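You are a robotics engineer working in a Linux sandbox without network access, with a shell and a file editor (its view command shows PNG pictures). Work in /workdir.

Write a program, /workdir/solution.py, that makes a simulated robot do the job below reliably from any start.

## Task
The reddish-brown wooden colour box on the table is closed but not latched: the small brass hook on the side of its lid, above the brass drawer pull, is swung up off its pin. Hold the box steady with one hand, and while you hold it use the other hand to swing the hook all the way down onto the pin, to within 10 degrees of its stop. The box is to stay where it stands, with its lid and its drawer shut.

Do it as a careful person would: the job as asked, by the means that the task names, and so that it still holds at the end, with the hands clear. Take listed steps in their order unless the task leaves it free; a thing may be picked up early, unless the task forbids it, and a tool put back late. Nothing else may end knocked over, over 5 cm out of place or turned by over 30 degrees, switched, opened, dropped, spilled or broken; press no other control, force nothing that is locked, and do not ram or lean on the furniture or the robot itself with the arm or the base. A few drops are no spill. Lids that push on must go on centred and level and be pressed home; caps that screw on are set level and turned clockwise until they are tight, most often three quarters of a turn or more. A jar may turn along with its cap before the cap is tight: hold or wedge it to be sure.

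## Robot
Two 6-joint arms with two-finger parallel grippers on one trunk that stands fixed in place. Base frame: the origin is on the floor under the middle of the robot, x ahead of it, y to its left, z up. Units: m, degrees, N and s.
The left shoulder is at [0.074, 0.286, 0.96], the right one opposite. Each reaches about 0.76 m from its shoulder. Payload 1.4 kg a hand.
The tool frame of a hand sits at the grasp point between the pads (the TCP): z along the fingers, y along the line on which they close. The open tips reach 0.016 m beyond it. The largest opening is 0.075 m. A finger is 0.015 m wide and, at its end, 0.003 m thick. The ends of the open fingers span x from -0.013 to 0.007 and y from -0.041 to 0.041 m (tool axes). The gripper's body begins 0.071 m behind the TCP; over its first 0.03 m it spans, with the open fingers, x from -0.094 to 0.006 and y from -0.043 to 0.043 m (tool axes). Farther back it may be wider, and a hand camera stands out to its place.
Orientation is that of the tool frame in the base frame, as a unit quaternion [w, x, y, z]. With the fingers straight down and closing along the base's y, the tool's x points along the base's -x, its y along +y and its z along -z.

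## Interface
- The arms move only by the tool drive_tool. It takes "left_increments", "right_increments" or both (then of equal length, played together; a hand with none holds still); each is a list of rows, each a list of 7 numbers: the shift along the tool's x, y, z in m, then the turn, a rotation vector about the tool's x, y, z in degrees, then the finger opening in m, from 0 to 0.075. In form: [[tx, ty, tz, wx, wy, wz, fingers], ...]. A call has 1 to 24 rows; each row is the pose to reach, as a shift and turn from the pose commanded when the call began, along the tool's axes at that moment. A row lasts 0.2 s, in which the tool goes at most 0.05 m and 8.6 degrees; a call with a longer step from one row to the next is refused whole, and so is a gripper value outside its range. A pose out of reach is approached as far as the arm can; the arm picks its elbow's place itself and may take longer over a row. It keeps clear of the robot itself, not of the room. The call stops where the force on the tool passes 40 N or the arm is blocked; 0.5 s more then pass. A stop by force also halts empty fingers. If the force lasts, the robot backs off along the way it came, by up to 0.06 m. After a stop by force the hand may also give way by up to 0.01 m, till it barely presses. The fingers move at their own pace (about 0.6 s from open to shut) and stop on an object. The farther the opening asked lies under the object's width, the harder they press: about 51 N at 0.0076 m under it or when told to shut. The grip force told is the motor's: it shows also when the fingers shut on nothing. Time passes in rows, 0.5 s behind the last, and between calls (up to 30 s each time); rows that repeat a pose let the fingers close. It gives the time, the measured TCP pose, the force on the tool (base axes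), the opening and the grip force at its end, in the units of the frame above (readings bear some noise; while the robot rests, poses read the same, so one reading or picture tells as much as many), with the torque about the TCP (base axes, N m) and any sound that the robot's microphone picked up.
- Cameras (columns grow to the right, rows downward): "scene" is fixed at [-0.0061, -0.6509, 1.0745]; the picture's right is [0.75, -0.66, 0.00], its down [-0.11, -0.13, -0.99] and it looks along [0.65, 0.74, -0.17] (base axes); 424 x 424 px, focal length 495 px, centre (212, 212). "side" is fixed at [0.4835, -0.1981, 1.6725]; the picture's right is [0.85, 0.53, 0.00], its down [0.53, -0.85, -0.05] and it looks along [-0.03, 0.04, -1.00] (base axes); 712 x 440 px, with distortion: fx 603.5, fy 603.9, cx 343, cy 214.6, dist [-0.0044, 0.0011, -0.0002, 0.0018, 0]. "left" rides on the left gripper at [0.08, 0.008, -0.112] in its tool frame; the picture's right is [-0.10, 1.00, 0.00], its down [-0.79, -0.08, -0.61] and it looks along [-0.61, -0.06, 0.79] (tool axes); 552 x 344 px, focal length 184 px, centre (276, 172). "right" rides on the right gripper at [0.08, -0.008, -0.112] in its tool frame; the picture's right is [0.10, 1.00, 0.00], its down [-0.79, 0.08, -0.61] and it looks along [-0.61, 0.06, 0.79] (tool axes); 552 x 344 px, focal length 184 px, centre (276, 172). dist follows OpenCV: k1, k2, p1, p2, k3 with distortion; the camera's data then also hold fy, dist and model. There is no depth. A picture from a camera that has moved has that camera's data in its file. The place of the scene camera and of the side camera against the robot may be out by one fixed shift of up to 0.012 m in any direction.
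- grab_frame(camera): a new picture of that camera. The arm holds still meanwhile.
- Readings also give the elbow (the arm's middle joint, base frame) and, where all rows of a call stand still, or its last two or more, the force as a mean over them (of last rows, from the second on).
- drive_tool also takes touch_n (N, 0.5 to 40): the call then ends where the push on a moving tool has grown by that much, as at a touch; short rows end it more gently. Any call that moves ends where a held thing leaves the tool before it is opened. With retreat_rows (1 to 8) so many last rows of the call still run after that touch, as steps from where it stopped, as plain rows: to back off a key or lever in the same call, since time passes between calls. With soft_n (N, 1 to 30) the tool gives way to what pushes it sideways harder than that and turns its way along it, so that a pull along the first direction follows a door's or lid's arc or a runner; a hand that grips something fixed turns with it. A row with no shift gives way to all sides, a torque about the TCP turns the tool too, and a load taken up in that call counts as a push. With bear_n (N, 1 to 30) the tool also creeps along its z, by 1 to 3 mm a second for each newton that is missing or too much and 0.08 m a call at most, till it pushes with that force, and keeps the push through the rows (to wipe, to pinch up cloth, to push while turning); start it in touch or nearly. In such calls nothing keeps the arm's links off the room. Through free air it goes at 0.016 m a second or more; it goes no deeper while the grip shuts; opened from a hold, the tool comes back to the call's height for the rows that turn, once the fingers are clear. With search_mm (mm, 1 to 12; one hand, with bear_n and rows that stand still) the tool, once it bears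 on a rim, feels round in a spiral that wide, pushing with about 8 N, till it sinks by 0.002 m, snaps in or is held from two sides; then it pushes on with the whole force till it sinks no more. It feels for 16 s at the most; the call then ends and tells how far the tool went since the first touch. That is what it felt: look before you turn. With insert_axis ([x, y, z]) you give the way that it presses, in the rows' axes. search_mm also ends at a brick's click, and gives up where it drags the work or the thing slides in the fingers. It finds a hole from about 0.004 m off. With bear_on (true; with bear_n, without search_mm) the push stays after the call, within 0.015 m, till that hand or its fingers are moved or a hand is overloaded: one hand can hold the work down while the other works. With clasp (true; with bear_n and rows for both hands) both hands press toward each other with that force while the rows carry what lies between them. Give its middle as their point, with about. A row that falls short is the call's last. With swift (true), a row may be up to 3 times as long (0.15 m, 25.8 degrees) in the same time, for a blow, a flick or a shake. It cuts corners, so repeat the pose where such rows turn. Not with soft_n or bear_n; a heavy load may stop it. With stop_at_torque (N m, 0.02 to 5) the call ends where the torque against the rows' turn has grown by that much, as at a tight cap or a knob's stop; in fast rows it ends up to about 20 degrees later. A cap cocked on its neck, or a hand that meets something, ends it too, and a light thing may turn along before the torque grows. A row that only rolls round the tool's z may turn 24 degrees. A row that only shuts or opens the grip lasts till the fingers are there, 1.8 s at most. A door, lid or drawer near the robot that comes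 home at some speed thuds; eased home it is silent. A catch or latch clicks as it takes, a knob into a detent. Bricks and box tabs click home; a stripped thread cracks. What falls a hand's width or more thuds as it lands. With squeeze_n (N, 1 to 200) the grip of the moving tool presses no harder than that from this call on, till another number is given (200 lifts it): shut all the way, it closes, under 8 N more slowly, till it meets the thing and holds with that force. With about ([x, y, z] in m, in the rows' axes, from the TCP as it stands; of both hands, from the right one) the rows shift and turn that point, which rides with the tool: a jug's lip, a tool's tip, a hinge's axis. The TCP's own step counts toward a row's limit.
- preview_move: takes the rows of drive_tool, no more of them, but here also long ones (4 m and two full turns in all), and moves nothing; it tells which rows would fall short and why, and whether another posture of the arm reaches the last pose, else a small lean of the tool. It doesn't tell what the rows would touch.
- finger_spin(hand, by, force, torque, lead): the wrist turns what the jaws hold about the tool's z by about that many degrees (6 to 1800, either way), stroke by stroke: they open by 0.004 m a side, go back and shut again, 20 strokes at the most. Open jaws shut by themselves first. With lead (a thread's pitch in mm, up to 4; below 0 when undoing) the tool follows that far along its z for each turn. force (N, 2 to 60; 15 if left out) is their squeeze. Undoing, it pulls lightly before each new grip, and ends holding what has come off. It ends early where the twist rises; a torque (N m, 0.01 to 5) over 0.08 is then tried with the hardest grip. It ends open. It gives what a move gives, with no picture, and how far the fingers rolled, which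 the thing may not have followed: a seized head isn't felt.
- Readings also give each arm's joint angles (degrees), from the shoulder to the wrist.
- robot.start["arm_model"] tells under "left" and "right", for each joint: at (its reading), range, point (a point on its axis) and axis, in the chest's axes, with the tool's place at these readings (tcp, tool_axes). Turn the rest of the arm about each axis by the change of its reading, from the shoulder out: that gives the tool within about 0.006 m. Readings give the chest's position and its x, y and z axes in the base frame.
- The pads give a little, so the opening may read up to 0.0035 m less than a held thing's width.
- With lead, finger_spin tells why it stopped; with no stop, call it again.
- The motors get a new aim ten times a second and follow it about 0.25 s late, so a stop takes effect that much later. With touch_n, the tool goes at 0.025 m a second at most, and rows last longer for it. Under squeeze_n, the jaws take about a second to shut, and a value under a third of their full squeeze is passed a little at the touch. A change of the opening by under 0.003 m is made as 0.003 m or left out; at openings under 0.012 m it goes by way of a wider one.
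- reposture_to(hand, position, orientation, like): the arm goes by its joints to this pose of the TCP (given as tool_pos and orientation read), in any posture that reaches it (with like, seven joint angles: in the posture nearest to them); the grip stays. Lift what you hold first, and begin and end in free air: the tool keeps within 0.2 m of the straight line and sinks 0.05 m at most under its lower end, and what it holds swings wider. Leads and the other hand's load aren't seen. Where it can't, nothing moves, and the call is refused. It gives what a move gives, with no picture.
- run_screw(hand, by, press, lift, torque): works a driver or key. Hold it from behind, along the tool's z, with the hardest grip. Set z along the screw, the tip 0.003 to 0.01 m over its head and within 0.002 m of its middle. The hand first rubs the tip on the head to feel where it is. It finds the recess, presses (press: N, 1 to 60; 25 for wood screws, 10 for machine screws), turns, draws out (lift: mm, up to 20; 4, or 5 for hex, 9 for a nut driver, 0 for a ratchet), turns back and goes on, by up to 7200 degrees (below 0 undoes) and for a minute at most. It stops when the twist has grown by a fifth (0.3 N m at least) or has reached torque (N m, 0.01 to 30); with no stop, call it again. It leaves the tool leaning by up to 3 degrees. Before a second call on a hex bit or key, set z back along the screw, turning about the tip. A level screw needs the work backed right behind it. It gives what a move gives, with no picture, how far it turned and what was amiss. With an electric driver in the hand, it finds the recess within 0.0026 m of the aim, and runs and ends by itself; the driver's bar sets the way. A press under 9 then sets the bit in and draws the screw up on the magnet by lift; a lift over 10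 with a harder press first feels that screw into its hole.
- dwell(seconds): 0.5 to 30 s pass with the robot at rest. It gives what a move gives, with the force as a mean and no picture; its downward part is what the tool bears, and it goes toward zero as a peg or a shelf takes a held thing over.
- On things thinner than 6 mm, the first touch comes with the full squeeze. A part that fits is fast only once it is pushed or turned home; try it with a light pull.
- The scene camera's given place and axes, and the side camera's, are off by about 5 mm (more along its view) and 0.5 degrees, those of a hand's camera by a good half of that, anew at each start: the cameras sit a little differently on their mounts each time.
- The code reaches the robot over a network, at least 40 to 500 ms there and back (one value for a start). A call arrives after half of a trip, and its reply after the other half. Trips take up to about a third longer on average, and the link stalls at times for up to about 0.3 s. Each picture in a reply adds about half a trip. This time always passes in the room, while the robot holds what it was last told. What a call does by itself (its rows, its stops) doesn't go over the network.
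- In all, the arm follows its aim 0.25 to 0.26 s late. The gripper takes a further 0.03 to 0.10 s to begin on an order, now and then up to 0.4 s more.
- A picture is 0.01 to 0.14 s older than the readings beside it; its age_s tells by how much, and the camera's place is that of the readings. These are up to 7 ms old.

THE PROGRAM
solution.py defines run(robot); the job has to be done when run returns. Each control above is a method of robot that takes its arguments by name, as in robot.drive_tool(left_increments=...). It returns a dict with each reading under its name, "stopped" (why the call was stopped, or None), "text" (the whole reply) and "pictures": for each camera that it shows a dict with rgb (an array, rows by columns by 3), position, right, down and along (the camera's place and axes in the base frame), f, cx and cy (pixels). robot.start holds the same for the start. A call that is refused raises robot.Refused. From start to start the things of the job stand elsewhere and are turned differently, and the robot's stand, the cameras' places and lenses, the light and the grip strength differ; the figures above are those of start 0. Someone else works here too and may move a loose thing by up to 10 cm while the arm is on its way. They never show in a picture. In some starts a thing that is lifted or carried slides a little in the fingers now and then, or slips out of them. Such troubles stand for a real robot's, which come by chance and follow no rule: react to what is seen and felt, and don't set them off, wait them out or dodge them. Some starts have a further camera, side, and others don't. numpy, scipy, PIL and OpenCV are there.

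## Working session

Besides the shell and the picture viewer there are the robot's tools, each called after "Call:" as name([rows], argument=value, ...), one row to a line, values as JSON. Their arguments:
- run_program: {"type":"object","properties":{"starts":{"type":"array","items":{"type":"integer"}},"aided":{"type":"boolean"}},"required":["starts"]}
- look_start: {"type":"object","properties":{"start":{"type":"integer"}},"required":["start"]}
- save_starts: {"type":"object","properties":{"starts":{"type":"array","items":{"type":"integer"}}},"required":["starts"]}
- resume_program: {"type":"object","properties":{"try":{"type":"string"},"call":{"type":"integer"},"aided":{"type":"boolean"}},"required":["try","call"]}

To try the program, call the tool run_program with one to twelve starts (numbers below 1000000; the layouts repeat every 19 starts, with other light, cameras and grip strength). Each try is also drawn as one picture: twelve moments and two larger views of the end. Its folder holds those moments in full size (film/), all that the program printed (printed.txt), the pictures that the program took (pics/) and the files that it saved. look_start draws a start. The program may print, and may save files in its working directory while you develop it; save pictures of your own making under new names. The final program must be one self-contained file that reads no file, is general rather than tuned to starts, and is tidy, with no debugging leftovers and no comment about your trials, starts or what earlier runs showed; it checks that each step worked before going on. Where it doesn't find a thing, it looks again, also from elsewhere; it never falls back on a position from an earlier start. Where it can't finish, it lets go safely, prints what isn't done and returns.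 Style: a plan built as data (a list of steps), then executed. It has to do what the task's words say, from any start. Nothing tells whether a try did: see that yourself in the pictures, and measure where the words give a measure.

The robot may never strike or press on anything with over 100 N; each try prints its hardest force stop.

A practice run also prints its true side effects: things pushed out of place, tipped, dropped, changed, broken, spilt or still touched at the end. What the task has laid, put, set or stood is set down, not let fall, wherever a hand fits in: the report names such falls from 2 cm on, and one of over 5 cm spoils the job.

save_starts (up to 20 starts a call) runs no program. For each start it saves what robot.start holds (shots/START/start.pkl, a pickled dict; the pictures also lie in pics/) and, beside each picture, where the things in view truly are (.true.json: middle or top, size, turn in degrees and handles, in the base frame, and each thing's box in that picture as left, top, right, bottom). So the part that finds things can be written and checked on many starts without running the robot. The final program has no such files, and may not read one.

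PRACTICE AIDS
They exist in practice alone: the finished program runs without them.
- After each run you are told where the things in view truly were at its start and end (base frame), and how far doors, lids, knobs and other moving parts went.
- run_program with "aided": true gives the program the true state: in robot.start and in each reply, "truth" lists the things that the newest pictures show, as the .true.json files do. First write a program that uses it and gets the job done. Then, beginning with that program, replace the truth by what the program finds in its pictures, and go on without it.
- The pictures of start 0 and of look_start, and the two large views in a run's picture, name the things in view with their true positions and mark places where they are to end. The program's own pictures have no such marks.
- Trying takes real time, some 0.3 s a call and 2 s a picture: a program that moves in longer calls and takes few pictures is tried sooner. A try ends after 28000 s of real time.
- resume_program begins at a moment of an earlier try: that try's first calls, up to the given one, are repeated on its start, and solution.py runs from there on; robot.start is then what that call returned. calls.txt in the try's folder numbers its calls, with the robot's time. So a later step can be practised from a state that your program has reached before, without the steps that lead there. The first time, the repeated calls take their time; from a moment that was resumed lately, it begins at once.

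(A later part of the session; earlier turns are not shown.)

```bash
cd /workdir && cat src/a_geom.py src/b_view.py src/c_belief.py
```

```text
"""Latches the wooden colour box: one hand presses on the lid while a fingertip of the other swings the hook down.

The box is found by fitting its edges to the pictures. The same fits show how far each arm's readings are off, so that
the fingertip can be led along the box's face by its own camera. The steps are listed in PLAN, at the end.
"""
import copy
import itertools
from collections import namedtuple
from functools import partial

import cv2
import numpy as np
from scipy.ndimage import minimum_filter1d
from scipy.spatial.transform import Rotation

MM = 1e-3
X, Y, Z = np.eye(3)
HANDS = ("left", "right")

# ---------------------------------------------------------------- the box
# Box frame: origin under its middle, x to the right of someone who faces the hook, y to the back, z up.
HALF = np.array([103.5, 75.0]) * MM
TOP = 77.5 * MM
FACE = -HALF[1]
SEAMS = [58 * MM, 73 * MM]
DRAWER_SEAM = 30 * MM
PLATE = np.array([22, 11, 0]) * MM
PULL_HEIGHT = 13 * MM
TABLE = 0.76  # usual height of a table; the pictures correct it
PIVOT = np.array([10 * MM, FACE, 66 * MM])
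# Balls (x, y, z, radius) from the pivot: the hook at its stop, as shank and thumb tab; its boss and the pin.
HOOK = np.vstack([np.linspace((-0.3, -2, -4.5, 1.1), (-1.0, -2, -17.6, 1.1), 8),
                  np.linspace((-2.2, -3, -18.6, 1.5), (-5.5, -6, -21.5, 1.5), 4)]) * MM
HOOK_FLANK = np.array([[3.2, 0, 0]] * 8 + [[2.4, 0, -2.7]] * 4) * MM
STUDS = np.array([[0, -4.4, 0, 2.6], [1.5, -3.8, -16.5, 2.2]]) * MM

# ---------------------------------------------------------------- the hand
OPEN = 0.075
SHUT = -0.0026  # shut pads squash each other
# Sections through a finger in the tool frame: z, x of its sloping side, x of its flat side, y of its inner and of its
# outer side, counted from the pad.
FINGER = np.array([[16, -3, 5, 0.2, 2.8], [6, -13, 7, 0.2, 3.8], [-7, -26, 7, 0.9, 5.6], [-20, -38, 7, 1.7, 9.7],
                   [-33, -51, 7, 2.8, 15.2], [-45, -70, 7, 3, 22], [-52, -94, 7, 3, 22], [-67, -94, 7, 3, 22]]) * MM
TIP = FINGER[0, 0] * Z
PROUD = 2.2 * MM  # a fingertip touches about that much sooner than its outline does
CAMERA_PLACE, CAMERA_PITCH = np.array([0.08, 0, -0.112]), 37.5
# Points on the gripper's body.
BODY = np.array(list(itertools.product((-94, -69, -44, -19, 7), (-43, -21, 0, 21, 43), (-67, -84, -101)))) * MM
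# Balls that cover a finger (y counts from its pad) and the rest of the hand: x, y, z, radius.
FINGER_BALLS = np.array([[1, 1, 10, 8], [-7, 3, -5, 15], [-14, 8, -27, 23], [-12, 11, -52, 23], [-45, 11, -47, 24],
                         [-76, 11, -58, 21]]) * MM
PALM_BALLS = np.array([[-17, -21, -78, 28], [-17, 21, -78, 28], [-69, -21, -82, 30], [-69, 21, -82, 30]]) * MM
WRIST_BALLS = np.array([[-44, 0, -115, 35], [-44, 0, -160, 40], [5, 0, -117, 10], [25, 0, -117, 10],
                        [45, 0, -117, 10], [80, 0, -113, 23]]) * MM


# ---------------------------------------------------------------- geometry
def unit(v):
    v = np.asarray(v, float)
    return v / np.linalg.norm(v, axis=-1, keepdims=True)


def turn(axis, degrees):
    """Rotation matrix (or a stack of them) about one axis."""
    K, angle = np.cross(np.eye(3), unit(axis)), np.radians(degrees)[..., None, None]
    return np.eye(3) + np.sin(angle) * K + (1 - np.cos(angle)) * (K @ K)


def rotate(R, v):
    return np.einsum("...ij,...j->...i", R, v)


def angle_about(axis, a, b):
    a, b = (v - np.multiply.outer(v @ axis, axis) for v in (a, b))
    return np.degrees(np.arctan2(np.cross(a, b) @ axis, np.sum(a * b, -1)))


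def frame(R=np.eye(3), t=np.zeros(3)):
    """Homogeneous pose (or a stack of them)."""
    R, t = np.asarray(R, float), np.asarray(t, float)
    T = np.zeros(np.broadcast_shapes(R.shape[:-2], t.shape[:-1]) + (4, 4))
    T[..., :3, :3], T[..., :3, 3], T[..., 3, 3] = R, t, 1
    return T


def shifted(T, by):
    return frame(T[..., :3, :3], T[..., :3, 3] + by)


def place(T, points):
    """Points (n, 3) carried by a pose or by each pose of a stack."""
    return points @ np.swapaxes(T[..., :3, :3], -1, -2) + T[..., None, :3, 3]


def nudge(step):
    """The pose for a shift (m) and a rotation vector (rad)."""
    return frame(Rotation.from_rotvec(step[..., 3:]).as_matrix(), step[..., :3])


def difference(A, B):
    """The shift and rotation vector that lead from pose A to pose B, in A's axes."""
    D = np.linalg.inv(A) @ B
    return np.concatenate([D[..., :3, 3], Rotation.from_matrix(D[..., :3, :3]).as_rotvec()], -1)


def grid(*axes):
    return np.array(list(itertools.product(*axes)), float)


def ramp(value, low, high):
    return np.clip((value - low) / (high - low), 0, 1)


def box_distance(points):
    """Signed distance from the box of points in its frame."""
    d = np.concatenate([np.abs(points[..., :2]) - HALF, points[..., 2:3] - TOP], -1)
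    return np.linalg.norm(np.maximum(d, 0), axis=-1) + np.minimum(d.max(-1), 0)


def finger_points(side, opening, depths):
    """The four corners of a finger's sections at these tool z."""
    far, near, inner, outer = (np.interp(-depths, -FINGER[:, 0], FINGER[:, k]) for k in (1, 2, 3, 4))
    corners = [np.stack([x, side * (opening / 2 + y), depths], -1) for x in (far, near) for y in (inner, outer)]
    return np.stack(corners, 1).reshape(-1, 3)


def finger_distance(points, opening):
    """Distance from the fingers of points in the tool frame."""
    x, y, z = np.moveaxis(points, -1, 0)
    far, near, inner, outer = (np.interp(-z, -FINGER[:, 0], FINGER[:, k]) for k in (1, 2, 3, 4))
    across = abs(y) - opening / 2
    beyond = np.stack([z - FINGER[0, 0], 0.7 * (far - x), x - near, across - outer, inner - across])
    return np.linalg.norm(np.maximum(beyond, 0), axis=0)


def hand_balls(opening):
    one = FINGER_BALLS + [0, opening / 2, 0, 0]
    return np.vstack([one, one * [1, -1, 1, 1], PALM_BALLS, WRIST_BALLS])


def ball_gap(a, b):
    """Least gap between two sets of balls (or stacks of such sets)."""
    apart = np.linalg.norm(a[..., :, None, :3] - b[..., None, :, :3], axis=-1)
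    return (apart - a[..., :, None, 3] - b[..., None, :, 3]).min((-1, -2))


def room_gap(balls, box):
    """Least gap between balls and the box, the table, or low things that may lie farther off on it."""
    p = (balls[..., :3] - box[:3, 3]) @ box[:3, :3]
    distance = box_distance(p)
    return (np.minimum(distance, p[..., 2] - 0.04 * ramp(distance, 0.08, 0.2)) - balls[..., 3]).min(-1)


class Kinematics:
    """One arm: a base joint, three parallel joints and two wrist joints whose axes meet."""
    JOINTS = [0, 1, 3, 4, 5, 6]

    def __init__(self, start, hand):
        model, chest = start["arm_model"][hand], frame(np.transpose(start["chest axes"]), start["chest position"])
        self.at, self.range, points, axes = (np.array(model[k])[self.JOINTS] for k in ("at", "range", "point", "axis"))
        self.points, self.axes = place(chest, points), unit(axes @ chest[:3, :3].T)
        self.tool = chest @ frame(Rotation.from_matrix(np.transpose(model["tool_axes"])).as_matrix(), model["tcp"])
        self.wrist = self.points[5] + self.axes[5] * ((self.points[4] - self.points[5]) @ self.axes[5])

    def forward(self, q):
        """The tool's pose and a point on each joint."""
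        T, joints = frame(t=np.zeros(q.shape[:-1] + (3,))), []
        for i, (point, axis) in enumerate(zip(self.points, self.axes)):
            joints.append(place(T, point[None])[..., 0, :])
            R = turn(axis, q[..., i] - self.at[i])
            T = T @ frame(R, point - R @ point)
        return T @ self.tool, joints

    def inverse(self, T):
        """Joint angles, the degrees left to the nearest joint limit and the reach left (m)."""
        p, ax, pitch_axis = self.points, self.axes, self.axes[1]
        G = T @ np.linalg.inv(self.tool)
        wrist = place(G, self.wrist[None])[..., 0, :]
        base = angle_about(ax[0], self.wrist - p[0], wrist - p[0])
        back = turn(ax[0], -base)
        R, wrist = back @ G[..., :3, :3], p[0] + rotate(back, wrist - p[0])
        pitch = angle_about(pitch_axis, ax[5], R @ ax[5])
        upper, fore = p[2] - p[1], p[3] - p[2]
        span = wrist - turn(pitch_axis, pitch) @ (self.wrist - p[3]) - p[1]
        a, b, c = (np.linalg.norm(v, axis=-1) for v in (upper, fore, span))
        bend = np.degrees(np.arccos(np.clip((c * c - a * a - b * b) / (2 * a * b), -1, 1)))
        elbow = bend - angle_about(pitch_axis, upper, fore)
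        shoulder = angle_about(pitch_axis, upper + turn(pitch_axis, elbow) @ fore, span)
        R = turn(pitch_axis, -pitch) @ R
        yaw = angle_about(ax[4], ax[5], R @ ax[5])
        roll = angle_about(ax[5], ax[4], turn(ax[4], -yaw) @ R @ ax[4])
        middle = self.range.mean(1)
        q = self.at + np.stack([base, shoulder, elbow, pitch - shoulder - elbow, yaw, roll], -1)
        q = (q - middle + 180) % 360 - 180 + middle
        return q, np.minimum(q - self.range[:, 0], self.range[:, 1] - q).min(-1), a + b - c

    def balls(self, q, opening):
        """Balls that cover the hand and the arm."""
        T, j = self.forward(q)
        hand = hand_balls(opening)
        links = [j[4], j[3]] + [a + (b - a) * s for a, b in ((j[2], j[3]), (j[1], j[2])) for s in (0.2, 0.4, 0.6, 0.8)]
        centres = np.concatenate([place(T, hand[:, :3]), np.stack(links + [j[2]], -2)], -2)
        radii = np.r_[hand[:, 3], 0.042, 0.05, np.full(9, 0.045)]
        return np.concatenate([centres, np.broadcast_to(radii[:, None], centres.shape[:-1] + (1,))], -1)


# ---------------------------------------------------------------- pictures
class View:
    """One picture with its camera. Pixels that the robot covers are not used."""

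    def __init__(self, name, picture):
        self.name, self.rgb = name, np.asarray(picture["rgb"], np.float32)
        axes = np.stack([picture[k] for k in ("right", "down", "along")], 1)
        self.pose = frame(Rotation.from_matrix(axes).as_matrix(), picture["position"])
        self.focal = np.array([picture["f"], picture.get("fy", picture["f"])], float)
        self.centre = np.array([picture["cx"], picture["cy"]], float) - 0.5
        self.dist = np.array(picture.get("dist", np.zeros(5)), float)
        self.free = np.ones(self.rgb.shape[:2], np.float32)
        self.joints = self.mount = self.opening = None  # of the hand that carries the camera, as read

    def project(self, points):
        """Pixels of points in the camera's frame; those behind it land far outside."""
        depth = points[..., 2:3]
        p = np.clip(points[..., :2] / np.maximum(depth, 1e-3), -4, 4)
        if self.dist.any():
            k1, k2, p1, p2, k3 = self.dist
            r2 = np.minimum((p * p).sum(-1, keepdims=True), 1)
            p = p * (1 + r2 * (k1 + r2 * (k2 + r2 * k3)) + 2 * p @ [[p2], [p1]]) + r2 * [p2, p1]
        return np.where(depth > 1e-3, p * self.focal + self.centre, -1e4)

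    @staticmethod
    def sample(image, pixels):
        """The image's values at these pixels, zero outside."""
        flat = np.asarray(pixels, np.float32).reshape(-1, 2)
        rows = np.pad(flat, ((0, -len(flat) % 1024), (0, 0))).reshape(-1, 1024, 2)
        values = cv2.remap(image, rows, None, cv2.INTER_LINEAR).reshape(-1, *image.shape[2:])
        return values[:len(flat)].reshape(pixels.shape[:-1] + image.shape[2:])

    def cover(self, points, margin):
        """Rules out the hull of points in the camera's frame."""
        points = points[points[:, 2] > 0.01]
        if len(points) > 2:
            hull = cv2.convexHull(np.round(self.project(points)).astype(np.int32))
            cv2.fillConvexPoly(self.free, hull, 0)
            cv2.polylines(self.free, [hull], True, 0, 2 * margin)

    def cover_balls(self, pose, balls):
        """Rules out balls, for a camera with this pose in their frame."""
        shell = unit(grid(*[(-1, -0.4, 0.4, 1)] * 3))
        for centre, radius in zip(place(np.linalg.inv(pose), balls[:, :3]), balls[:, 3]):
            self.cover(centre + radius * shell, 2)

    def cover_own_hand(self, tool):
        """Rules out the hand that carries the camera; tool is its pose in the camera's frame."""
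        for side in (-1, 1):
            for depths in zip(FINGER[:-1, 0], FINGER[1:, 0]):
                self.cover(place(tool, finger_points(side, self.opening, np.array(depths))), 3)
        self.cover(place(tool, grid((-0.1, 0.01), (-0.06, 0.06), (-0.06, -0.13))), 3)


def redness(rgb):
    """High on the box's wood, lower on brass, on the table and on all else."""
    return np.log((rgb[..., 0] + 6) / (rgb[..., 1] + 6))


# ---------------------------------------------------------------- fitting lines to a picture
OUTLINE, CREASE, SEAM, BRASS, DARK = range(5)
MISSED = np.array([1, 0.6, 0.3, 1, 1])  # how much a missed piece of each kind counts: creases and seams are faint


def box_lines(eye, front_known=True):
    """The lines of the box that show from this point of its frame: ends, a direction away from the wood, kind."""
    size, middle = np.r_[HALF, TOP / 2], TOP / 2 * Z
    faces = np.array([X, Y, -X, -Y, Z, -Z])
    facing = np.sum(unit(eye - middle - faces * size) * faces, 1)

    def line(centre, half, out, kind):
        return centre - half, centre + half, out, kind

    lines = []
    for i, j in itertools.permutations(range(6), 2):
        if facing[i] > 0 and faces[i] @ faces[j] == 0 and not (facing[j] > 0 and j < i):
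            corner, kind = faces[i] + faces[j], CREASE if facing[j] > 0 else OUTLINE
            lines.append(line(middle + corner * size, (1 - abs(corner)) * size, faces[j], kind))
    for i, face in enumerate(faces[:4]):
        along = faces[(i + 1) % 4]
        if facing[i] > 0.15:
            heights = SEAMS + ([DRAWER_SEAM] if front_known and face[1] < 0 else [])
            lines += [line(face * size + z * Z, 0.95 * along * size, Z, SEAM) for z in heights]
        if facing[4] > 0.2:
            lines.append(line(TOP * Z + face * PLATE, along * PLATE, -face, BRASS))
    return lines


def finger_lines(opening):
    """The outlines of the open fingers as the hand's camera sees them, in the tool frame."""
    lines = []
    for side in (-1, 1):
        corners = finger_points(side, opening, FINGER[:5, 0]).reshape(-1, 4, 3)
        for edge, out in ((corners[:, 3], side * Y), (corners[:, 0], -side * Y), (corners[0, 2:], Z)):
            lines += [(p, q, out, DARK) for p, q in zip(edge, edge[1:])]
    return lines


def edge_pieces(view, pose, lines):
    """The lines of a thing with this pose in the camera's frame, cut into short pieces."""
    share = np.linspace(0, 1, 100)
    ends = np.array([line[:2] for line in lines]).reshape(-1, 2, 3)
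    pixels = view.project(place(pose, np.c_[1 - share, share] @ ends))
    inside = ((pixels > 1) & (pixels < np.array(view.free.shape[::-1]) - 2)).all(-1)
    pieces = []
    for (p, q, out, kind), path, seen in zip(lines, pixels, inside):
        run = np.hypot(*(path[seen] - path[seen][:1]).T)
        length, trim = (5, 0.3) if kind == DARK else (16, 2)
        if len(run) and run[-1] > 0.4 * length:
            count = max(1, round(run[-1] / length))
            cuts = trim + np.arange(count + 1) * (run[-1] - 2 * trim) / count
            points = p + np.interp(cuts, run, share[seen])[:, None] * (q - p)
            pieces += [(a, b, out, kind) for a, b in zip(points, points[1:])]
    return [np.array(column) for column in zip(*pieces)]


def edge_evidence(profiles, kinds):
    """How much each place along colour profiles (half-pixel steps, inside first) looks like its kind of line."""
    def at(values, shift):
        return values[:, np.clip(np.arange(values.shape[1]) + shift, 0, values.shape[1] - 1)]

    light, red = profiles.sum(-1) / 3 + 10, redness(profiles)
    step = np.linalg.norm(at(profiles, 1) - at(profiles, -1), axis=-1) / np.mean([at(light, k) for k in (-4, 4)], 0)
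    drop = np.mean([at(red, -k) - at(red, k) for k in (3, 5, 7)], 0)
    valley = np.minimum(at(light, -3), at(light, 3)) / light - 1
    rise = at(light, 4) / at(light, -3)
    return np.choose(kinds[:, None], [step * (0.15 + ramp(drop, 0.05, 0.3)) / 0.15,
                                      step / 0.3,
                                      np.maximum(valley, 0) / 0.12,
                                      step * ramp(drop, 0.05, 0.2) / 0.15,
                                      step * ramp(rise, 1.1, 1.6) * ramp(at(light, -3), 110, 70) / 0.4])


def measure_edges(view, pose, lines, reach):
    """For each piece of line: how it moves in the picture with the pose, how far off it shows, how surely, its kind."""
    found = edge_pieces(view, pose, [line for line in lines if reach < 4 or line[3] not in (CREASE, SEAM)])
    if not found:
        return np.zeros((0, 6)), np.zeros(0), np.zeros(0), np.zeros(0, int)
    a, b, out, kinds = found
    middle = (a + b) / 2
    first, last, centre, outside = (view.project(place(pose, p)) for p in (a, b, middle, middle + 1e-4 * out))
    normal = unit((last - first) @ [[0, 1], [-1, 0]])
    normal *= np.where((normal * (outside - centre)).sum(1, keepdims=True) < 0, -1, 1)
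    moved = view.project(place(pose @ nudge(1e-5 * np.eye(6)), middle))
    slope = np.einsum("kni,ni->nk", moved - centre, normal) / 1e-5
    offsets = np.arange(-round(5 * reach + 8), round(5 * reach + 8) + 1) / 2
    pixels = (np.linspace(first, last, 8)[:, :, None] + offsets[:, None] * normal[:, None]).astype(np.float32)
    usable = minimum_filter1d(view.sample(view.free, pixels).min(0), 5) > 0.99
    evidence = edge_evidence(view.sample(view.rgb, pixels).mean(0), kinds) * usable
    peak = (evidence >= np.roll(evidence, 1, 1)) & (evidence > np.roll(evidence, -1, 1))
    odds = peak * np.minimum(evidence, 2) ** 2 * np.exp(-0.5 * (offsets / reach) ** 2)
    rows, best = np.arange(len(a)), np.clip(odds.argmax(1), 1, len(offsets) - 2)
    before, top, after = (evidence[rows, best + k] for k in (-1, 0, 1))
    seen = offsets[best] + np.clip((after - before) / (4 * (2 * top - before - after) + 1e-9), -0.25, 0.25)
    trust = odds[rows, best] / (odds.sum(1) + 0.25)
    keep = usable[:, len(offsets) // 2]
    return slope[keep], seen[keep], trust[keep], kinds[keep]


Fit = namedtuple("Fit", "pose information hits pieces cost")


def fit_lines(view, lines_from, guess, spread, reach, start=np.zeros(6)):
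    """The pose of a thing in the camera's frame that lays its lines on the picture's.

    spread is the covariance of the guess, for a shift and turn in the thing's own axes."""
    pose, firmness = guess @ nudge(start), np.linalg.inv(spread)
    for reach in np.r_[np.geomspace(reach, 1.0, 3 + round(2.5 * np.log(reach))), 1.0]:
        slope, seen, trust, kinds = measure_edges(view, pose, lines_from(np.linalg.inv(pose)[:3, 3]), reach)
        pull, step, noise = difference(pose, guess), np.zeros(6), max(0.5, reach / 3)
        for _ in range(4):
            weight = trust / (noise ** 2 + (seen - slope @ step) ** 2)
            information = (slope.T * weight) @ slope
            step = np.linalg.solve(firmness + information, firmness @ pull + slope.T @ (weight * seen))
        pose = pose @ nudge(step)
    met = (trust > 0.4) & (abs(seen - slope @ step) < 1)
    cost = (pull - step) @ firmness @ (pull - step)
    return Fit(pose, information, met.sum(), met.sum() + MISSED[kinds[~met]].sum(), cost)


def spread_about(point, shift, degrees):
    """Covariance of a pose that may be shifted by that much and turned by that much about a point of its frame."""
    lever = np.eye(6)
    lever[:3, 3:] = np.cross(point, np.eye(3)).T
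    return lever @ np.diag(np.r_[shift * np.ones(3), np.radians(degrees) * np.ones(3)] ** 2) @ lever.T


# ---------------------------------------------------------------- what is known
class Belief:
    """A Kalman filter over the box's place, the errors of the joint readings and those of the cameras' places."""
    BOX = slice(0, 4)
    JOINTS = {"left": slice(4, 10), "right": slice(10, 16)}
    CAMERA = {"left": slice(16, 22), "right": slice(22, 28), "scene": slice(28, 34), "side": slice(34, 40)}

    def __init__(self, kinematics):
        self.kinematics, self.x = kinematics, np.zeros(40)
        joints = [0.6, 0.8, 1.0, 2.2, 2.2, 2.8]
        carried = np.r_[0.002, 0.002, 0.003, np.radians([0.35] * 3)]
        fixed = np.r_[0.008, 0.008, 0.012, np.radians([0.6] * 3)]
        self.P = np.diag(np.r_[0, 0, 0.01, 0, joints, joints, carried, carried, fixed, fixed] ** 2)
        self.x[2] = TABLE

    def box(self, x=None):
        x = self.x if x is None else x
        return frame(turn(Z, x[..., 3]), x[..., :3])

    def offset(self, hand):
        """True joint angles less those that are read."""
        return self.x[self.JOINTS[hand]]

    def put_box(self, x, y, yaw):
        """Forgets where the box stood, and takes this rough place instead."""
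        k = [0, 1, 3]
        self.x[k], self.P[k, :], self.P[:, k] = (x, y, yaw), 0, 0
        self.P[k, k] = np.square([0.015, 0.015, 6])

    def turn_box_round(self):
        self.x[3] += 180

    def loosen(self, slot, by):
        self.P[slot, slot] += np.diag(np.square(by))

    def camera(self, view, x):
        """The true pose of a picture's camera."""
        pose = view.pose @ nudge(x[..., self.CAMERA[view.name]])
        if view.name in HANDS:
            forward = self.kinematics[view.name].forward
            true = forward(view.joints + x[..., self.JOINTS[view.name]])[0]
            pose = true @ np.linalg.inv(forward(view.joints)[0]) @ pose
        return pose

    def box_in(self, view, x=None):
        x = self.x if x is None else x
        return np.linalg.inv(self.camera(view, x)) @ self.box(x)

    def tool_in(self, view, x=None):
        x = self.x if x is None else x
        return np.linalg.inv(view.mount @ nudge(x[..., self.CAMERA[view.name]]))

    def expect(self, model, view):
        """The pose that a model gives, and its slope with the state."""
        pose = model(view)
        return pose, difference(pose, model(view, self.x + 1e-5 * np.eye(40))).T / 1e-5

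    def absorb(self, model, view, fit, slack):
        """Takes in a fitted pose; slack is the covariance of what the model leaves out."""
        information = np.linalg.solve(np.eye(6) + fit.information @ slack, fit.information)
        prior = self.x
        for _ in range(3):
            pose, H = self.expect(model, view)
            gain = self.P @ H.T @ np.linalg.solve(np.eye(6) + information @ H @ self.P @ H.T, information)
            self.x = prior + gain @ (difference(pose, fit.pose) + H @ (self.x - prior))
        self.P = self.P - gain @ H @ self.P
        self.P = (self.P + self.P.T) / 2

    def see_fingers(self, view):
        """Finds where a hand's camera sits from the outlines of its open fingers."""
        pose, H = self.expect(self.tool_in, view)
        slack = spread_about(np.zeros(3), 0.0003, 0.1)
        fit = fit_lines(view, lambda eye: finger_lines(view.opening), pose, H @ self.P @ H.T + slack, 5)
        if fit.hits > 0.55 * fit.pieces:
            self.absorb(self.tool_in, view, fit, slack)

    def see_box(self, view, front_known):
        """Fits the box to a picture and takes the fit in if it is good. Gives the numbers of lines met and sought."""
        pose, H = self.expect(self.box_in, view)
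        slack = spread_about(np.zeros(3), 0.0002, 0.1)
        spread = H @ self.P @ H.T + slack
        lines_from = partial(box_lines, front_known=front_known)
        slope = measure_edges(view, pose, lines_from(np.linalg.inv(pose)[:3, 3]), 1)[0]
        if len(slope) < 16:
            return 0, 0
        doubt = np.sqrt(np.mean(np.sum(slope @ spread * slope, 1)))
        best = fit_lines(view, lines_from, pose, spread, np.clip(1.5 * doubt, 2, 20))
        for start in np.random.default_rng(0).normal(size=(8 if doubt > 2 else 0, 6)) @ np.linalg.cholesky(spread).T:
            if best.hits > 0.83 * best.pieces and best.cost < 15:
                break
            other = fit_lines(view, lines_from, pose, spread, np.clip(doubt, 2, 10), start)
            best = max(best, other, key=lambda fit: fit.hits - 0.3 * fit.pieces - 0.3 * fit.cost)
        if best.hits < max(10, 0.54 * best.pieces) or best.cost > 40:
            return 0, best.pieces
        self.absorb(self.box_in, view, best, slack)
        return best.hits, best.pieces

    def wood_score(self, view, boxes):
        """For each of these places of the box: how much redder the picture is inside its outline than just outside."""
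        size = np.r_[HALF, TOP / 2]
        shell = grid((-1, -0.5, 0, 0.5, 1), (-1, 0, 1), (-1, 1))
        inner = shell * (size - 0.012) + TOP / 2 * Z
        outer = shell[abs(shell[:, :2]).max(1) == 1] * (size + [0.015, 0.015, 0]) + TOP / 2 * Z
        poses = np.linalg.inv(self.camera(view, self.x)) @ boxes
        eye = np.linalg.inv(poses)[:, None, :3, 3] - TOP / 2 * Z
        ends = [(sign * (size + 0.004) - eye) / (outer - TOP / 2 * Z - eye + 1e-9) for sign in (-1, 1)]
        beside = np.minimum(*ends).max(-1) > np.maximum(*ends).min(-1)
        smooth = cv2.GaussianBlur(view.rgb, (0, 0), 2)
        known = view.free * (smooth.min(-1) < 235) * (smooth.max(-1) > 25)
        wood = (ramp(redness(smooth), 0.35, 0.65) - 0.5) * known
        inside, outside = (view.sample(wood, view.project(place(poses, p))) for p in (inner, outer))
        return inside.mean(1) - (np.maximum(outside, -0.3) * beside).sum(1) / (beside.sum(1) + 1)

    def likely_places(self, views, count=3):
        """The places (x, y, yaw) on the table that look most like the box."""
        def scores(places):
            boxes = frame(turn(Z, places[:, 2]), np.c_[places[:, :2], np.full(len(places), self.x[2])])
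            return sum(self.wood_score(view, boxes) * (0.4 if view.name in HANDS else 1) for view in views)

        places = grid(np.arange(0.3, 1.0, 0.03), np.arange(-0.6, 0.61, 0.03), range(0, 180, 20))
        score, found = scores(places), []
        for _ in range(count):
            best = places[score.argmax()]
            near = np.linalg.norm(places[:, :2] - best[:2], axis=1) < 0.05
            score[near & (abs((places[:, 2] - best[2] + 90) % 180 - 90) < 30)] = -np.inf
            for yaw in (0, 90):
                around = best + [0, 0, yaw] + grid(range(-4, 5), range(-4, 5), range(-4, 5)) * [0.01, 0.01, 5]
                found.append(around[scores(around).argmax()])
        return found

    def pull_evidence(self, view):
        """Positive where a picture shows the drawer's pull on the side taken for the front, negative for the back."""
        evidence = 0
        for sign in (1, -1):
            pose = self.box_in(view) @ frame(turn(Z, 90 - 90 * sign))
            eye = np.linalg.inv(pose)[:3, 3] - [0, FACE, PULL_HEIGHT]
            area = -unit(eye)[1] * (view.focal[0] * MM / np.linalg.norm(eye)) ** 2
            plate, wood = (view.project(place(pose, grid(xs, [0], (-5, -2, 1, 4)) * MM + [0, FACE, PULL_HEIGHT]))
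                           for xs in ((-12, -10, -8, 8, 10, 12), (-50, -44, -38, 38, 44, 50)))
            if unit(eye)[1] < -0.3 and min(view.sample(view.free, p).min() for p in (plate, wood)) > 0.99:
                drop = np.subtract(*(np.median(redness(view.sample(view.rgb, p))) for p in (wood, plate)))
                evidence += sign * np.clip((drop - 0.11) / 0.08, -1, 1) * min(1, area / 0.1)
        return evidence

    def hook_angle(self, view):
        """The hook's angle from its stop and how clearly the picture shows it there (0 if not at all)."""
        pose, angles = self.box_in(view), np.arange(-6, 96)
        red = redness(view.rgb)
        around = view.project(place(pose, PIVOT + grid(range(-28, 12, 2), [0], range(-26, 9, 2)) * MM))
        if view.sample(view.free, around).min() < 0.99:
            return None, 0.0
        brass = np.clip(np.median(view.sample(red, around)) - red, -0.1, 0.3).astype(np.float32)
        pivots = PIVOT + grid(np.arange(-5, 5.1, 0.5), [0], np.arange(-1.5, 1.6, 0.5)) * MM
        shifts = view.project(place(pose, pivots)) - view.project(place(pose, PIVOT[None]))

        def contrast(on, beside):
            inner, outer = (view.sample(brass, view.project(place(pose, p))[..., None, :] + shifts)
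                            for p in (on, beside))
            return inner.mean(-2) - outer.mean(-2)

        ring = turn(Y, np.arange(0, 360, 45)) @ X
        studs = contrast(*(np.vstack([PIVOT + stud[:3] + (k * stud[3] + more) * ring for stud in STUDS])
                           for k, more in ((0.5, 0), (1, 0.002))))
        flanks = np.vstack([HOOK[:, :3] + side * HOOK_FLANK for side in (-1, 1)])
        swung = frame(turn(Y, angles), PIVOT)
        hook = contrast(place(swung, HOOK[:, :3]), place(swung, flanks))
        k, shift = np.unravel_index((hook + studs).argmax(), hook.shape)
        rival = hook[abs(angles - angles[k]) > 20, shift].max()
        return angles[k], max(0.0, min(hook[k, shift] - rival, 2 * studs[shift]))
```

```bash
cd /workdir && cat src/d_rig.py src/e_poses.py
```

```text
# ---------------------------------------------------------------- the robot
class Setback(Exception):
    """A step didn't work; the message says why."""


class BoxMoved(Setback):
    pass


def other(hand):
    return HANDS[1 - HANDS.index(hand)]


class Rig:
    """The robot with its readings: moves the arms by their true joint angles and keeps the belief up to date."""
    # Degrees by which friction holds each joint back from its command, and by which the joint sags.
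    FRICTION, SAG = np.array([0.25, 0.85, 0.5, 0.45, 0.4, 0.3]), np.array([0.04, 0.3, -0.05, -0.1, 0.08, 0.03])
    # A dying tremble of the command, about as wide as the friction, leaves each joint in the middle of that band.
    TREMBLE = np.outer([1.3, -1.2, 1.1, -1, 0.85, -0.7, 0.5, -0.3, 0], FRICTION)
    MOST_TRIM = np.array([2, 2, 4]) * MM
    STIFFNESS = np.radians([90, 90, 90, 10, 10, 10])  # N m for each degree of lead
    MOST_LEAD = 11.5  # degrees, of all joints together; with much more the arm counts as blocked
    ROOM, APART = 0.03, 0.03

    def __init__(self, robot):
        self.robot, self.reading = robot, robot.start
        self.kinematics = {hand: Kinematics(robot.start, hand) for hand in HANDS}
        self.belief = Belief(self.kinematics)
        self.fixed_cameras = [name for name in ("side", "scene") if name in robot.start["pictures"]]
        self.front_known = False
        self.home = {hand: self.read_joints(hand) for hand in HANDS}
        self.aim = {hand: self.read_pose(hand) for hand in HANDS}
        self.aim_known = {hand: False for hand in HANDS}
        self.trim = {hand: np.zeros(3) for hand in HANDS}
        self.opening = {hand: OPEN for hand in HANDS}
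        self.rng = np.random.default_rng(0)

    # ---- where the arms are
    def read_pose(self, hand):
        w, x, y, z = self.reading[hand + "_orientation"]
        return frame(Rotation.from_quat([x, y, z, w]).as_matrix(), self.reading[hand + "_tool_pos"])

    def read_joints(self, hand):
        return self.kinematics[hand].inverse(self.read_pose(hand))[0]

    def joints(self, hand):
        return self.read_joints(hand) + self.belief.offset(hand)

    def tool(self, hand):
        """The tool's true pose in the box's frame."""
        return np.linalg.inv(self.belief.box()) @ self.kinematics[hand].forward(self.joints(hand))[0]

    def balls(self, hand):
        return self.kinematics[hand].balls(self.joints(hand), self.opening[hand])

    def solve(self, hand, poses):
        """True joint angles for tool poses in the box's frame, with the degrees and the reach to spare."""
        arm = self.kinematics[hand]
        q, _, reach = arm.inverse(self.belief.box() @ poses)
        read = q - self.belief.offset(hand)
        return q, np.minimum(read - arm.range[:, 0], arm.range[:, 1] - read).min(-1), reach

    # ---- moving
    def drive(self, hand, poses):
        """Commands these poses, as the robot reads them, row by row. Tells whether the call ran its course."""
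        steps, before = difference(self.aim[hand], poses), self.read_joints(hand)
        rows = np.c_[steps[:, :3], np.degrees(steps[:, 3:]), np.full(len(steps), max(self.opening[hand], 0))]
        self.reading = self.robot.drive_tool(**{hand + "_increments": rows.tolist()})
        done = not self.reading["stopped"] and not any("out of reach" in key for key in self.reading)
        self.aim[hand] = poses[-1]
        for halted in () if done else HANDS if self.reading["stopped"] else [hand]:
            self.aim[halted], self.aim_known[halted] = self.read_pose(halted), False
        went = np.linalg.norm(self.read_joints(hand) - before)
        self.belief.loosen(Belief.JOINTS[hand], [0.2, 0.1, 0.1, 0.2, 0.2, 0.2] + went * np.repeat([0.004, 0.01], 3))
        return done

    def drive_joints(self, hand, corners, pace=1.0, ending=TREMBLE):
        """Commands straight lines in the joints' readings from the present aim through these corners."""
        arm = self.kinematics[hand]
        corners = np.vstack([arm.inverse(self.aim[hand])[0], corners])
        fine = np.vstack([np.linspace(a, b, 40, endpoint=False) for a, b in zip(corners, corners[1:])] + [corners[-1]])
        poses = arm.forward(fine)[0]
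        steps = difference(poses[:-1], poses[1:])
        rows = np.maximum(np.linalg.norm(steps[:, :3], axis=1) / 0.03, np.linalg.norm(steps[:, 3:], axis=1) / 0.1)
        run = np.r_[0, np.cumsum(rows / pace + 1e-9)]
        ease = (1 - np.cos(np.linspace(0, np.pi, int(1.3 * run[-1]) + 3)[1:])) / 2
        share = (ease + np.linspace(0, 1, len(ease) + 1)[1:]) / 2
        q = np.stack([np.interp(share * run[-1], run, column) for column in fine.T], 1)
        poses = arm.forward(np.vstack([q, q[-1] + ending]))[0]
        return all(self.drive(hand, poses[k:k + 24]) for k in range(0, len(poses), 24))

    def regain_aim(self, hand):
        """Rows count from the pose last commanded; in free air this makes that pose a known one."""
        if not self.aim_known[hand]:
            pose, keys = self.read_pose(hand), (hand + "_tool_pos", hand + "_orientation", hand + "_joint angles")
            position, orientation, like = (np.asarray(self.reading[key], float).tolist() for key in keys)
            try:
                self.reading = self.robot.reposture_to(hand=hand, position=position, orientation=orientation, like=like)
            except self.robot.Refused:
                return
            self.aim[hand], self.aim_known[hand] = pose, True

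    def route(self, hand, goal, opening):
        """Corners of a path in the joints that keeps clear of the box, the table and the other arm, or None."""
        arm, here, box, standing = self.kinematics[hand], self.joints(hand), self.belief.box(), self.balls(other(hand))

        def clearance(q):
            balls = arm.balls(q, opening)
            return np.minimum(room_gap(balls, box) - self.ROOM, ball_gap(balls, standing) - self.APART)

        detours = self.rng.normal(size=(800, 2, 6)) * self.rng.uniform(0.05, 1, (800, 1, 1)) * [20, 25, 30, 30, 25, 35]
        detours[0] = 0
        vias = here + self.rng.uniform((0, 0.6), (0.4, 1), (800, 2))[..., None] * (goal - here) + detours
        vias[1:] = np.clip(vias[1:], arm.range[:, 0] + 8, arm.range[:, 1] - 8)
        vias[1:, :, 2] = np.maximum(vias[1:, :, 2], 25)
        paths = np.concatenate([np.tile(here, (800, 1, 1)), vias, np.tile(goal, (800, 1, 1))], 1)
        paths = paths[np.argsort((np.linalg.norm(np.diff(paths, axis=1) * [2, 2, 2, 1, 1, 0.5], axis=-1)).sum(1))]
        ends = [(end, clearance(end)) for end in (here, goal)]
        for batch in np.split(paths, np.r_[1, 10:800:20]):
            q = np.linspace(batch[:, :-1], batch[:, 1:], 16, axis=2).reshape(len(batch), -1, 6)
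            least = np.min([np.minimum(0, gap + 0.0007 * abs(q - end).max(-1)) for end, gap in ends], 0)
            clear = (clearance(q) > least - 0.003).all(1)
            if clear.any():
                return batch[clear.argmax(), 1:]
        return None

    def travel(self, hand, goal, opening=None):
        """Takes an arm through free air to these true joint angles."""
        opening = self.opening[hand] if opening is None else opening
        corners = self.route(hand, goal, max(opening, self.opening[hand]))
        if corners is None:
            raise Setback(f"no free way for the {hand} arm")
        self.regain_aim(hand)
        self.opening[hand], self.trim[hand] = opening, np.zeros(3)
        arrived = self.drive_joints(hand, corners - self.belief.offset(hand) - self.SAG)
        if not arrived or abs(self.joints(hand) - goal).max() > 4:
            self.aim_known[hand] = False
            raise Setback(f"the {hand} arm was stopped on its way")

    def step(self, hand, pose):
        """A short move to a pose in the box's frame. What it misses by trims the next one, within limits."""
        goal = self.solve(hand, shifted(pose, self.trim[hand]))[0] - self.belief.offset(hand) - self.SAG
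        if not self.drive_joints(hand, goal, pace=0.4):
            raise Setback(f"the {hand} arm was stopped near the box")
        miss = pose[:3, 3] - self.tool(hand)[:3, 3]
        self.trim[hand] = np.clip(self.trim[hand] + 0.4 * miss, -self.MOST_TRIM, self.MOST_TRIM)

    def support(self, hand):
        """The upward force on a resting hand."""
        self.reading = self.robot.dwell(seconds=0.6)
        return self.reading[hand + "_mean force"][2]

    def press_down(self, hand, force):
        """Leads each joint by what it takes to push straight down at the fingertips, so that they don't skid."""
        q = self.read_joints(hand)
        tips = place(self.kinematics[hand].forward(q + np.vstack([np.zeros(6), 0.01 * np.eye(6)]))[0], TIP[None])
        yielding = (tips[0, 0, 2] - tips[1:, 0, 2]) / np.radians(0.01) / self.STIFFNESS
        for lead in np.outer(np.linspace(0.25, 1, 5), yielding) * self.MOST_LEAD / np.linalg.norm(yielding, 1):
            goal = q + lead + np.clip(2 * lead, -1, 1) * self.FRICTION - self.SAG
            if not self.drive_joints(hand, goal, pace=0.4, ending=np.zeros(6)) or self.support(hand) > force:
                return

    # ---- looking
    def view(self, name):
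        """A new picture, with the robot in it ruled out."""
        view = View(name, self.robot.grab_frame(camera=name)["pictures"][name])
        if name in HANDS:
            view.joints, view.mount = self.read_joints(name), np.linalg.inv(self.read_pose(name)) @ view.pose
            view.opening = self.reading[name + "_gripper_width"]
            if view.opening > 0.07:
                self.belief.see_fingers(view)
            view.cover_own_hand(self.belief.tool_in(view))
        for hand in set(HANDS) - {name}:
            view.cover_balls(self.belief.camera(view, self.belief.x), self.balls(hand))
        return view

    def try_place(self, views, rough=None):
        """A copy of the belief that has taken in the pictures, with the box where it was or at a rough new place."""
        belief = copy.deepcopy(self.belief)
        if rough is None:
            belief.loosen(Belief.BOX, [0.0007, 0.0007, 0, 0.2])
        else:
            belief.put_box(*rough[:2], belief.x[3] + (rough[2] - belief.x[3] + 90) % 180 - 90)
        counts = np.array([belief.see_box(view, self.front_known and rough is None) for view in views])
        return Sighting(belief, *counts.T)

    def search(self, views):
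        """The best sighting of the box anywhere on the table, or None."""
        best = None
        for rough in self.belief.likely_places(views):
            sighting = self.try_place(views, rough)
            if sighting.share > 0.6 and (best is None or sighting.score > best.score):
                best = sighting
                if best.share > 0.78:
                    break
        return best

    def look(self, *cameras):
        """Updates the belief from new pictures; gives those that showed the box. Notices if the box was moved."""
        views = [self.view(name) for name in cameras]
        sighting = self.try_place(views)
        if np.any((sighting.hits == 0) & (sighting.pieces > 18)):
            views = [self.view(name) for name in self.fixed_cameras if name not in cameras] + views
            sighting, elsewhere = self.try_place(views), self.search(views)
            if elsewhere and elsewhere.score > sighting.score + 10:
                change = elsewhere.belief.x[:4] - self.belief.x[:4]
                self.belief = elsewhere.belief
                if np.linalg.norm(change[:2]) > 0.012 or abs(change[3]) > 4:
                    raise BoxMoved("the box has been moved")
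                sighting = elsewhere
        self.belief = sighting.belief
        return {view.name: view for view, hits in zip(views, sighting.hits) if hits}


class Sighting(namedtuple("Sighting", "belief hits pieces")):
    """For each picture: how many pieces of the box's lines were met, and how many were sought."""

    @property
    def share(self):
        return self.hits.sum() / (self.pieces.sum() + 8)

    @property
    def score(self):
        return self.hits.sum() - 0.46 * self.pieces.sum()


# ---------------------------------------------------------------- choosing poses (all in the box's frame)
Stroke = namedtuple("Stroke", "score hand opening rest")
Hold = namedtuple("Hold", "score hand pose")

# Places of the fingertip in mm: to the right of the hook's pivot, off the box's face, above the pivot.
HOVER, EDGE, KNEE, ASIDE = np.array([(-21, 5, 40), (-21, 4, 17), (-21, 2, -10), (-21, 11, -22)])
# Its way with the hook's thumb tab: down past the lid's edge, then down to the right and against the stop.
WAY = np.vstack([(-21, 3, 10), np.linspace((-21, 2, 6), KNEE, 5), np.linspace(KNEE, (-14, 2, -21.5), 4)[1:],
                 (-11, 2, -24)])
# Openings, the fingers that do the work, and how much that is liked.
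GRIPS = [(SHUT, (-1, 1), 5), (OPEN, (-1,), 0), (OPEN, (1,), 0)]


def peaks(rng, score, limits, count):
    """Climbs that many separate peaks of a score within limits; gives those above 0, highest first, with heights."""
    low, high = np.transpose(limits)
    points, found = rng.uniform(low, high, (5000, len(low))), []
    scores = score(points)
    for _ in range(count):
        best, spread = points[scores.argmax()], np.eye(len(low)) / 400
        scores[(abs(points - best) < (high - low) / 6).all(1)] = -np.inf
        for _ in range(7):
            steps = np.vstack([0 * best, rng.multivariate_normal(0 * best, spread, 60)])
            around = np.clip(best + (high - low) * steps, low, high)
            near = score(around)
            good = steps[np.argsort(-near)[:10]]
            best, spread = around[near.argmax()], 0.25 * spread + 0.075 * good.T @ good
        found += [(near.max(), best)] * int(near.max() > 0)
    return sorted(found, key=lambda peak: -peak[0])


def rating(margin, liking):
    """Margins count first, up to twice what is asked for; below 0 a pose won't do."""
    return np.where(margin > 0.4, 10 + 10 * np.minimum(margin, 2) + liking, margin - 1)


def reach_margin(rig, hand, poses):
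    """For each row of poses: the joint angles and how well the arm reaches them; and the rows worth a closer check."""
    q, spare, reach = rig.solve(hand, poses)
    margin = np.minimum(spare.min(1) / 6, reach.min(1) / 0.01)
    order = np.argsort(-np.minimum(margin, 2), kind="stable")
    margin[order[800:]] = -100
    return q, margin, order[:800]


def fingertip(opening, sides):
    """The corners of the end of the finger, or of the shut pair, that does the work."""
    return np.vstack([finger_points(side, opening, FINGER[:1, 0]) for side in sides])


def stroke_rest(angles, opening, sides):
    """Tool poses with the fingertip on the face by the hook's pivot, the farther ahead the more it is tilted.

    angles: the roll about the fingers, their lean into the face and their tilt to the right."""
    roll, lean, tilt = angles.T
    R = turn(-Y, tilt) @ turn(X, lean) @ np.array([[0, 1, 0], [1, 0, 0], [0, 0, -1]]) @ turn(Z, roll)
    corners = place(frame(R), fingertip(opening, sides))
    tip = np.c_[corners[..., 0].mean(1), corners[..., 1].max(1) + PROUD, corners[..., 2].mean(1)]
    return frame(R, PIVOT + np.outer(np.sin(np.radians(tilt)), (5.5, 0, 3)) * MM - tip)


def stroke_pose(rest, spot):
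    return shifted(rest, np.multiply(spot, [MM, -MM, MM]))


def stroke_spot(rest, pose):
    return (pose[:3, 3] - rest[:3, 3]) / [MM, -MM, MM]


def stroke_scores(rig, hand, opening, sides, angles):
    """How well each way to hold the hand suits the stroke."""
    rest = stroke_rest(angles, opening, sides)
    poses = np.stack([stroke_pose(rest, spot) for spot in (HOVER, ASIDE, KNEE, WAY[-1])], 1)
    _, margin, able = reach_margin(rig, hand, poses)
    ease, close = np.minimum(margin, 4) / 2, poses[able, 2:]
    depths = np.r_[16:-10:-3, -11:-68:-4] * MM
    shape = np.vstack([finger_points(side, opening, depths) for side in (-1, 1)] + [BODY])
    lever = np.clip(np.linalg.norm(shape - fingertip(opening, sides).mean(0), axis=1), 0.005, 0.15)
    points, wrist = place(close, shape), place(close, WRIST_BALLS[:, :3])
    pull = np.linalg.norm(np.maximum(abs(points - [0, FACE, PULL_HEIGHT]) - [0.013, 0.012, 0.008], 0), axis=-1)
    boss = finger_distance(place(np.linalg.inv(close), PIVOT + STUDS[:1, :3]), opening) - STUDS[0, 3]
    gaps = [(box_distance(points) - PROUD) / lever / np.radians(2), pull / 0.004, boss / 0.002, points[..., 2] / 0.016,
            (box_distance(wrist) - WRIST_BALLS[:, 3]) / 0.004, (wrist[..., 2] - WRIST_BALLS[:, 3]) / 0.02]
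    margin[able] = np.min([margin[able]] + [gap.min((1, 2)) for gap in gaps], 0)
    camera = place(poses[:, 1], CAMERA_PLACE[None])[:, 0] - PIVOT
    roll, lean, tilt = angles.T
    return rating(margin, np.minimum(-camera[:, 1], 0.06) / 0.04 + np.minimum(camera[:, 2], 0.05) / 0.1 + ease
                  + abs(np.sin(np.radians(roll))) - np.maximum(lean - 28, 0) / 15 - abs(tilt - 10) / 50)


def find_strokes(rig):
    """Ways to make the stroke, best first."""
    found = []
    for hand, (opening, sides, liking) in itertools.product(HANDS, GRIPS):
        scores = partial(stroke_scores, rig, hand, opening, sides)
        for score, angles in peaks(rig.rng, scores, [(-180, 180), (-2, 50), (-85, 85)], 4):
            found.append(Stroke(score + liking, hand, opening, stroke_rest(angles[None], opening, sides)[0]))
    return sorted(found, reverse=True, key=lambda stroke: stroke.score)


def hold_poses(rig, settings):
    """Tool poses with the shut fingertips on the lid. settings: their x and y, their slant, its heading, the roll."""
    x, y, slant, heading, roll = settings.T
    R = turn(Z, heading - rig.belief.x[3]) @ turn(Y, 180 - slant) @ turn(Z, roll)
    lowest = place(frame(R), fingertip(SHUT, (-1, 1)))[..., 2].min(1)
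    return frame(R, np.c_[np.c_[x, y] - R[:, :2, 2] * FINGER[0, 0], TOP - lowest])


def find_hold(rig, stroke):
    """The best pose for the other hand to press on the lid, clear of the stroke, or None."""
    hand, box = other(stroke.hand), rig.belief.box()
    q = rig.solve(stroke.hand, np.array([stroke_pose(stroke.rest, spot) for spot in (HOVER, WAY[-1])]))[0]
    work = rig.kinematics[stroke.hand].balls(q, stroke.opening).reshape(-1, 4)
    fingers = np.vstack([finger_points(side, SHUT, FINGER[2:, 0]) for side in (-1, 1)]) - TIP

    def scores(settings):
        poses = hold_poses(rig, settings)
        q, margin, able = reach_margin(rig, hand, np.stack([poses, shifted(poses, 0.05 * Z)], 1))
        balls = rig.kinematics[hand].balls(q[able, 0], SHUT)
        room = room_gap(balls[:, 2 * len(FINGER_BALLS):], box)
        rise = unit(fingers @ np.swapaxes(poses[able, :3, :3], 1, 2))[..., 2].min(1)
        margin[able] = np.min([margin[able], ball_gap(balls, work) / 0.03, room / 0.012, rise / 0.1], 0)
        x, y, slant = settings.T[:3]
        return rating(margin, -slant / 10 - (np.hypot(x, y) / 0.06) ** 2 - abs(q[:, 0, 5]) / 100)

    found = peaks(rig.rng, scores, [(-0.085, 0.085), (-0.045, 0.055), (0, 52), (-80, 80), (-180, 180)], 3)
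    return Hold(found[0][0], hand, hold_poses(rig, found[0][1][None])[0]) if found else None


def view_poses(target, settings):
    """Camera poses. settings: distance, azimuth and elevation from the target, and roll, pitch and turn aside."""
    distance, azimuth, elevation, roll, pitch, aside = settings.T
    ray = turn(Z, azimuth + 180) @ turn(Y, 90 + elevation) @ turn(Z, roll)
    return frame(ray @ turn(Y, -pitch) @ turn(X, aside), target - ray[..., 2] * distance[:, None])


def find_views(rig, hand, target, distances, azimuths, elevations, liking):
    """True joint angles from which a hand's camera sees the target, best first.

    liking scores the camera's places; seeing the box's corners and a short way count as well."""
    to_tool, standing = np.linalg.inv(frame(turn(Y, -CAMERA_PITCH), CAMERA_PLACE)), rig.balls(other(hand))

    def scores(settings):
        cameras = view_poses(target, settings)
        q, margin, able = reach_margin(rig, hand, cameras[:, None] @ to_tool)
        balls = rig.kinematics[hand].balls(q[able, 0], rig.opening[hand])
        gaps = [room_gap(balls, rig.belief.box()) / 0.01 - 1.6, ball_gap(balls, standing) / 0.015 - 1.8]
        margin[able] = np.min([margin[able], *gaps], 0)
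        corners = place(np.linalg.inv(cameras), grid(*np.c_[-HALF, HALF], (0, TOP)))
        up, sideways = (corners[..., k] / np.maximum(corners[..., 2], 1e-3) for k in (0, 1))
        seen = (abs(up) < 0.85) & (abs(sideways) < 1.4) & ((up > 0.15) | (abs(sideways) > 0.6 - up))
        way = np.linalg.norm(q[:, 0] - rig.joints(hand), axis=1)
        return rating(margin, 10 * (liking(cameras[:, :3, 3]) + seen.mean(1) - way / 400))

    found = peaks(rig.rng, scores, [distances, azimuths, elevations, (-180, 180), (14, 30), (-25, 25)], 4)
    return [rig.solve(hand, view_poses(target, settings[None])[0] @ to_tool)[0] for _, settings in found]
```

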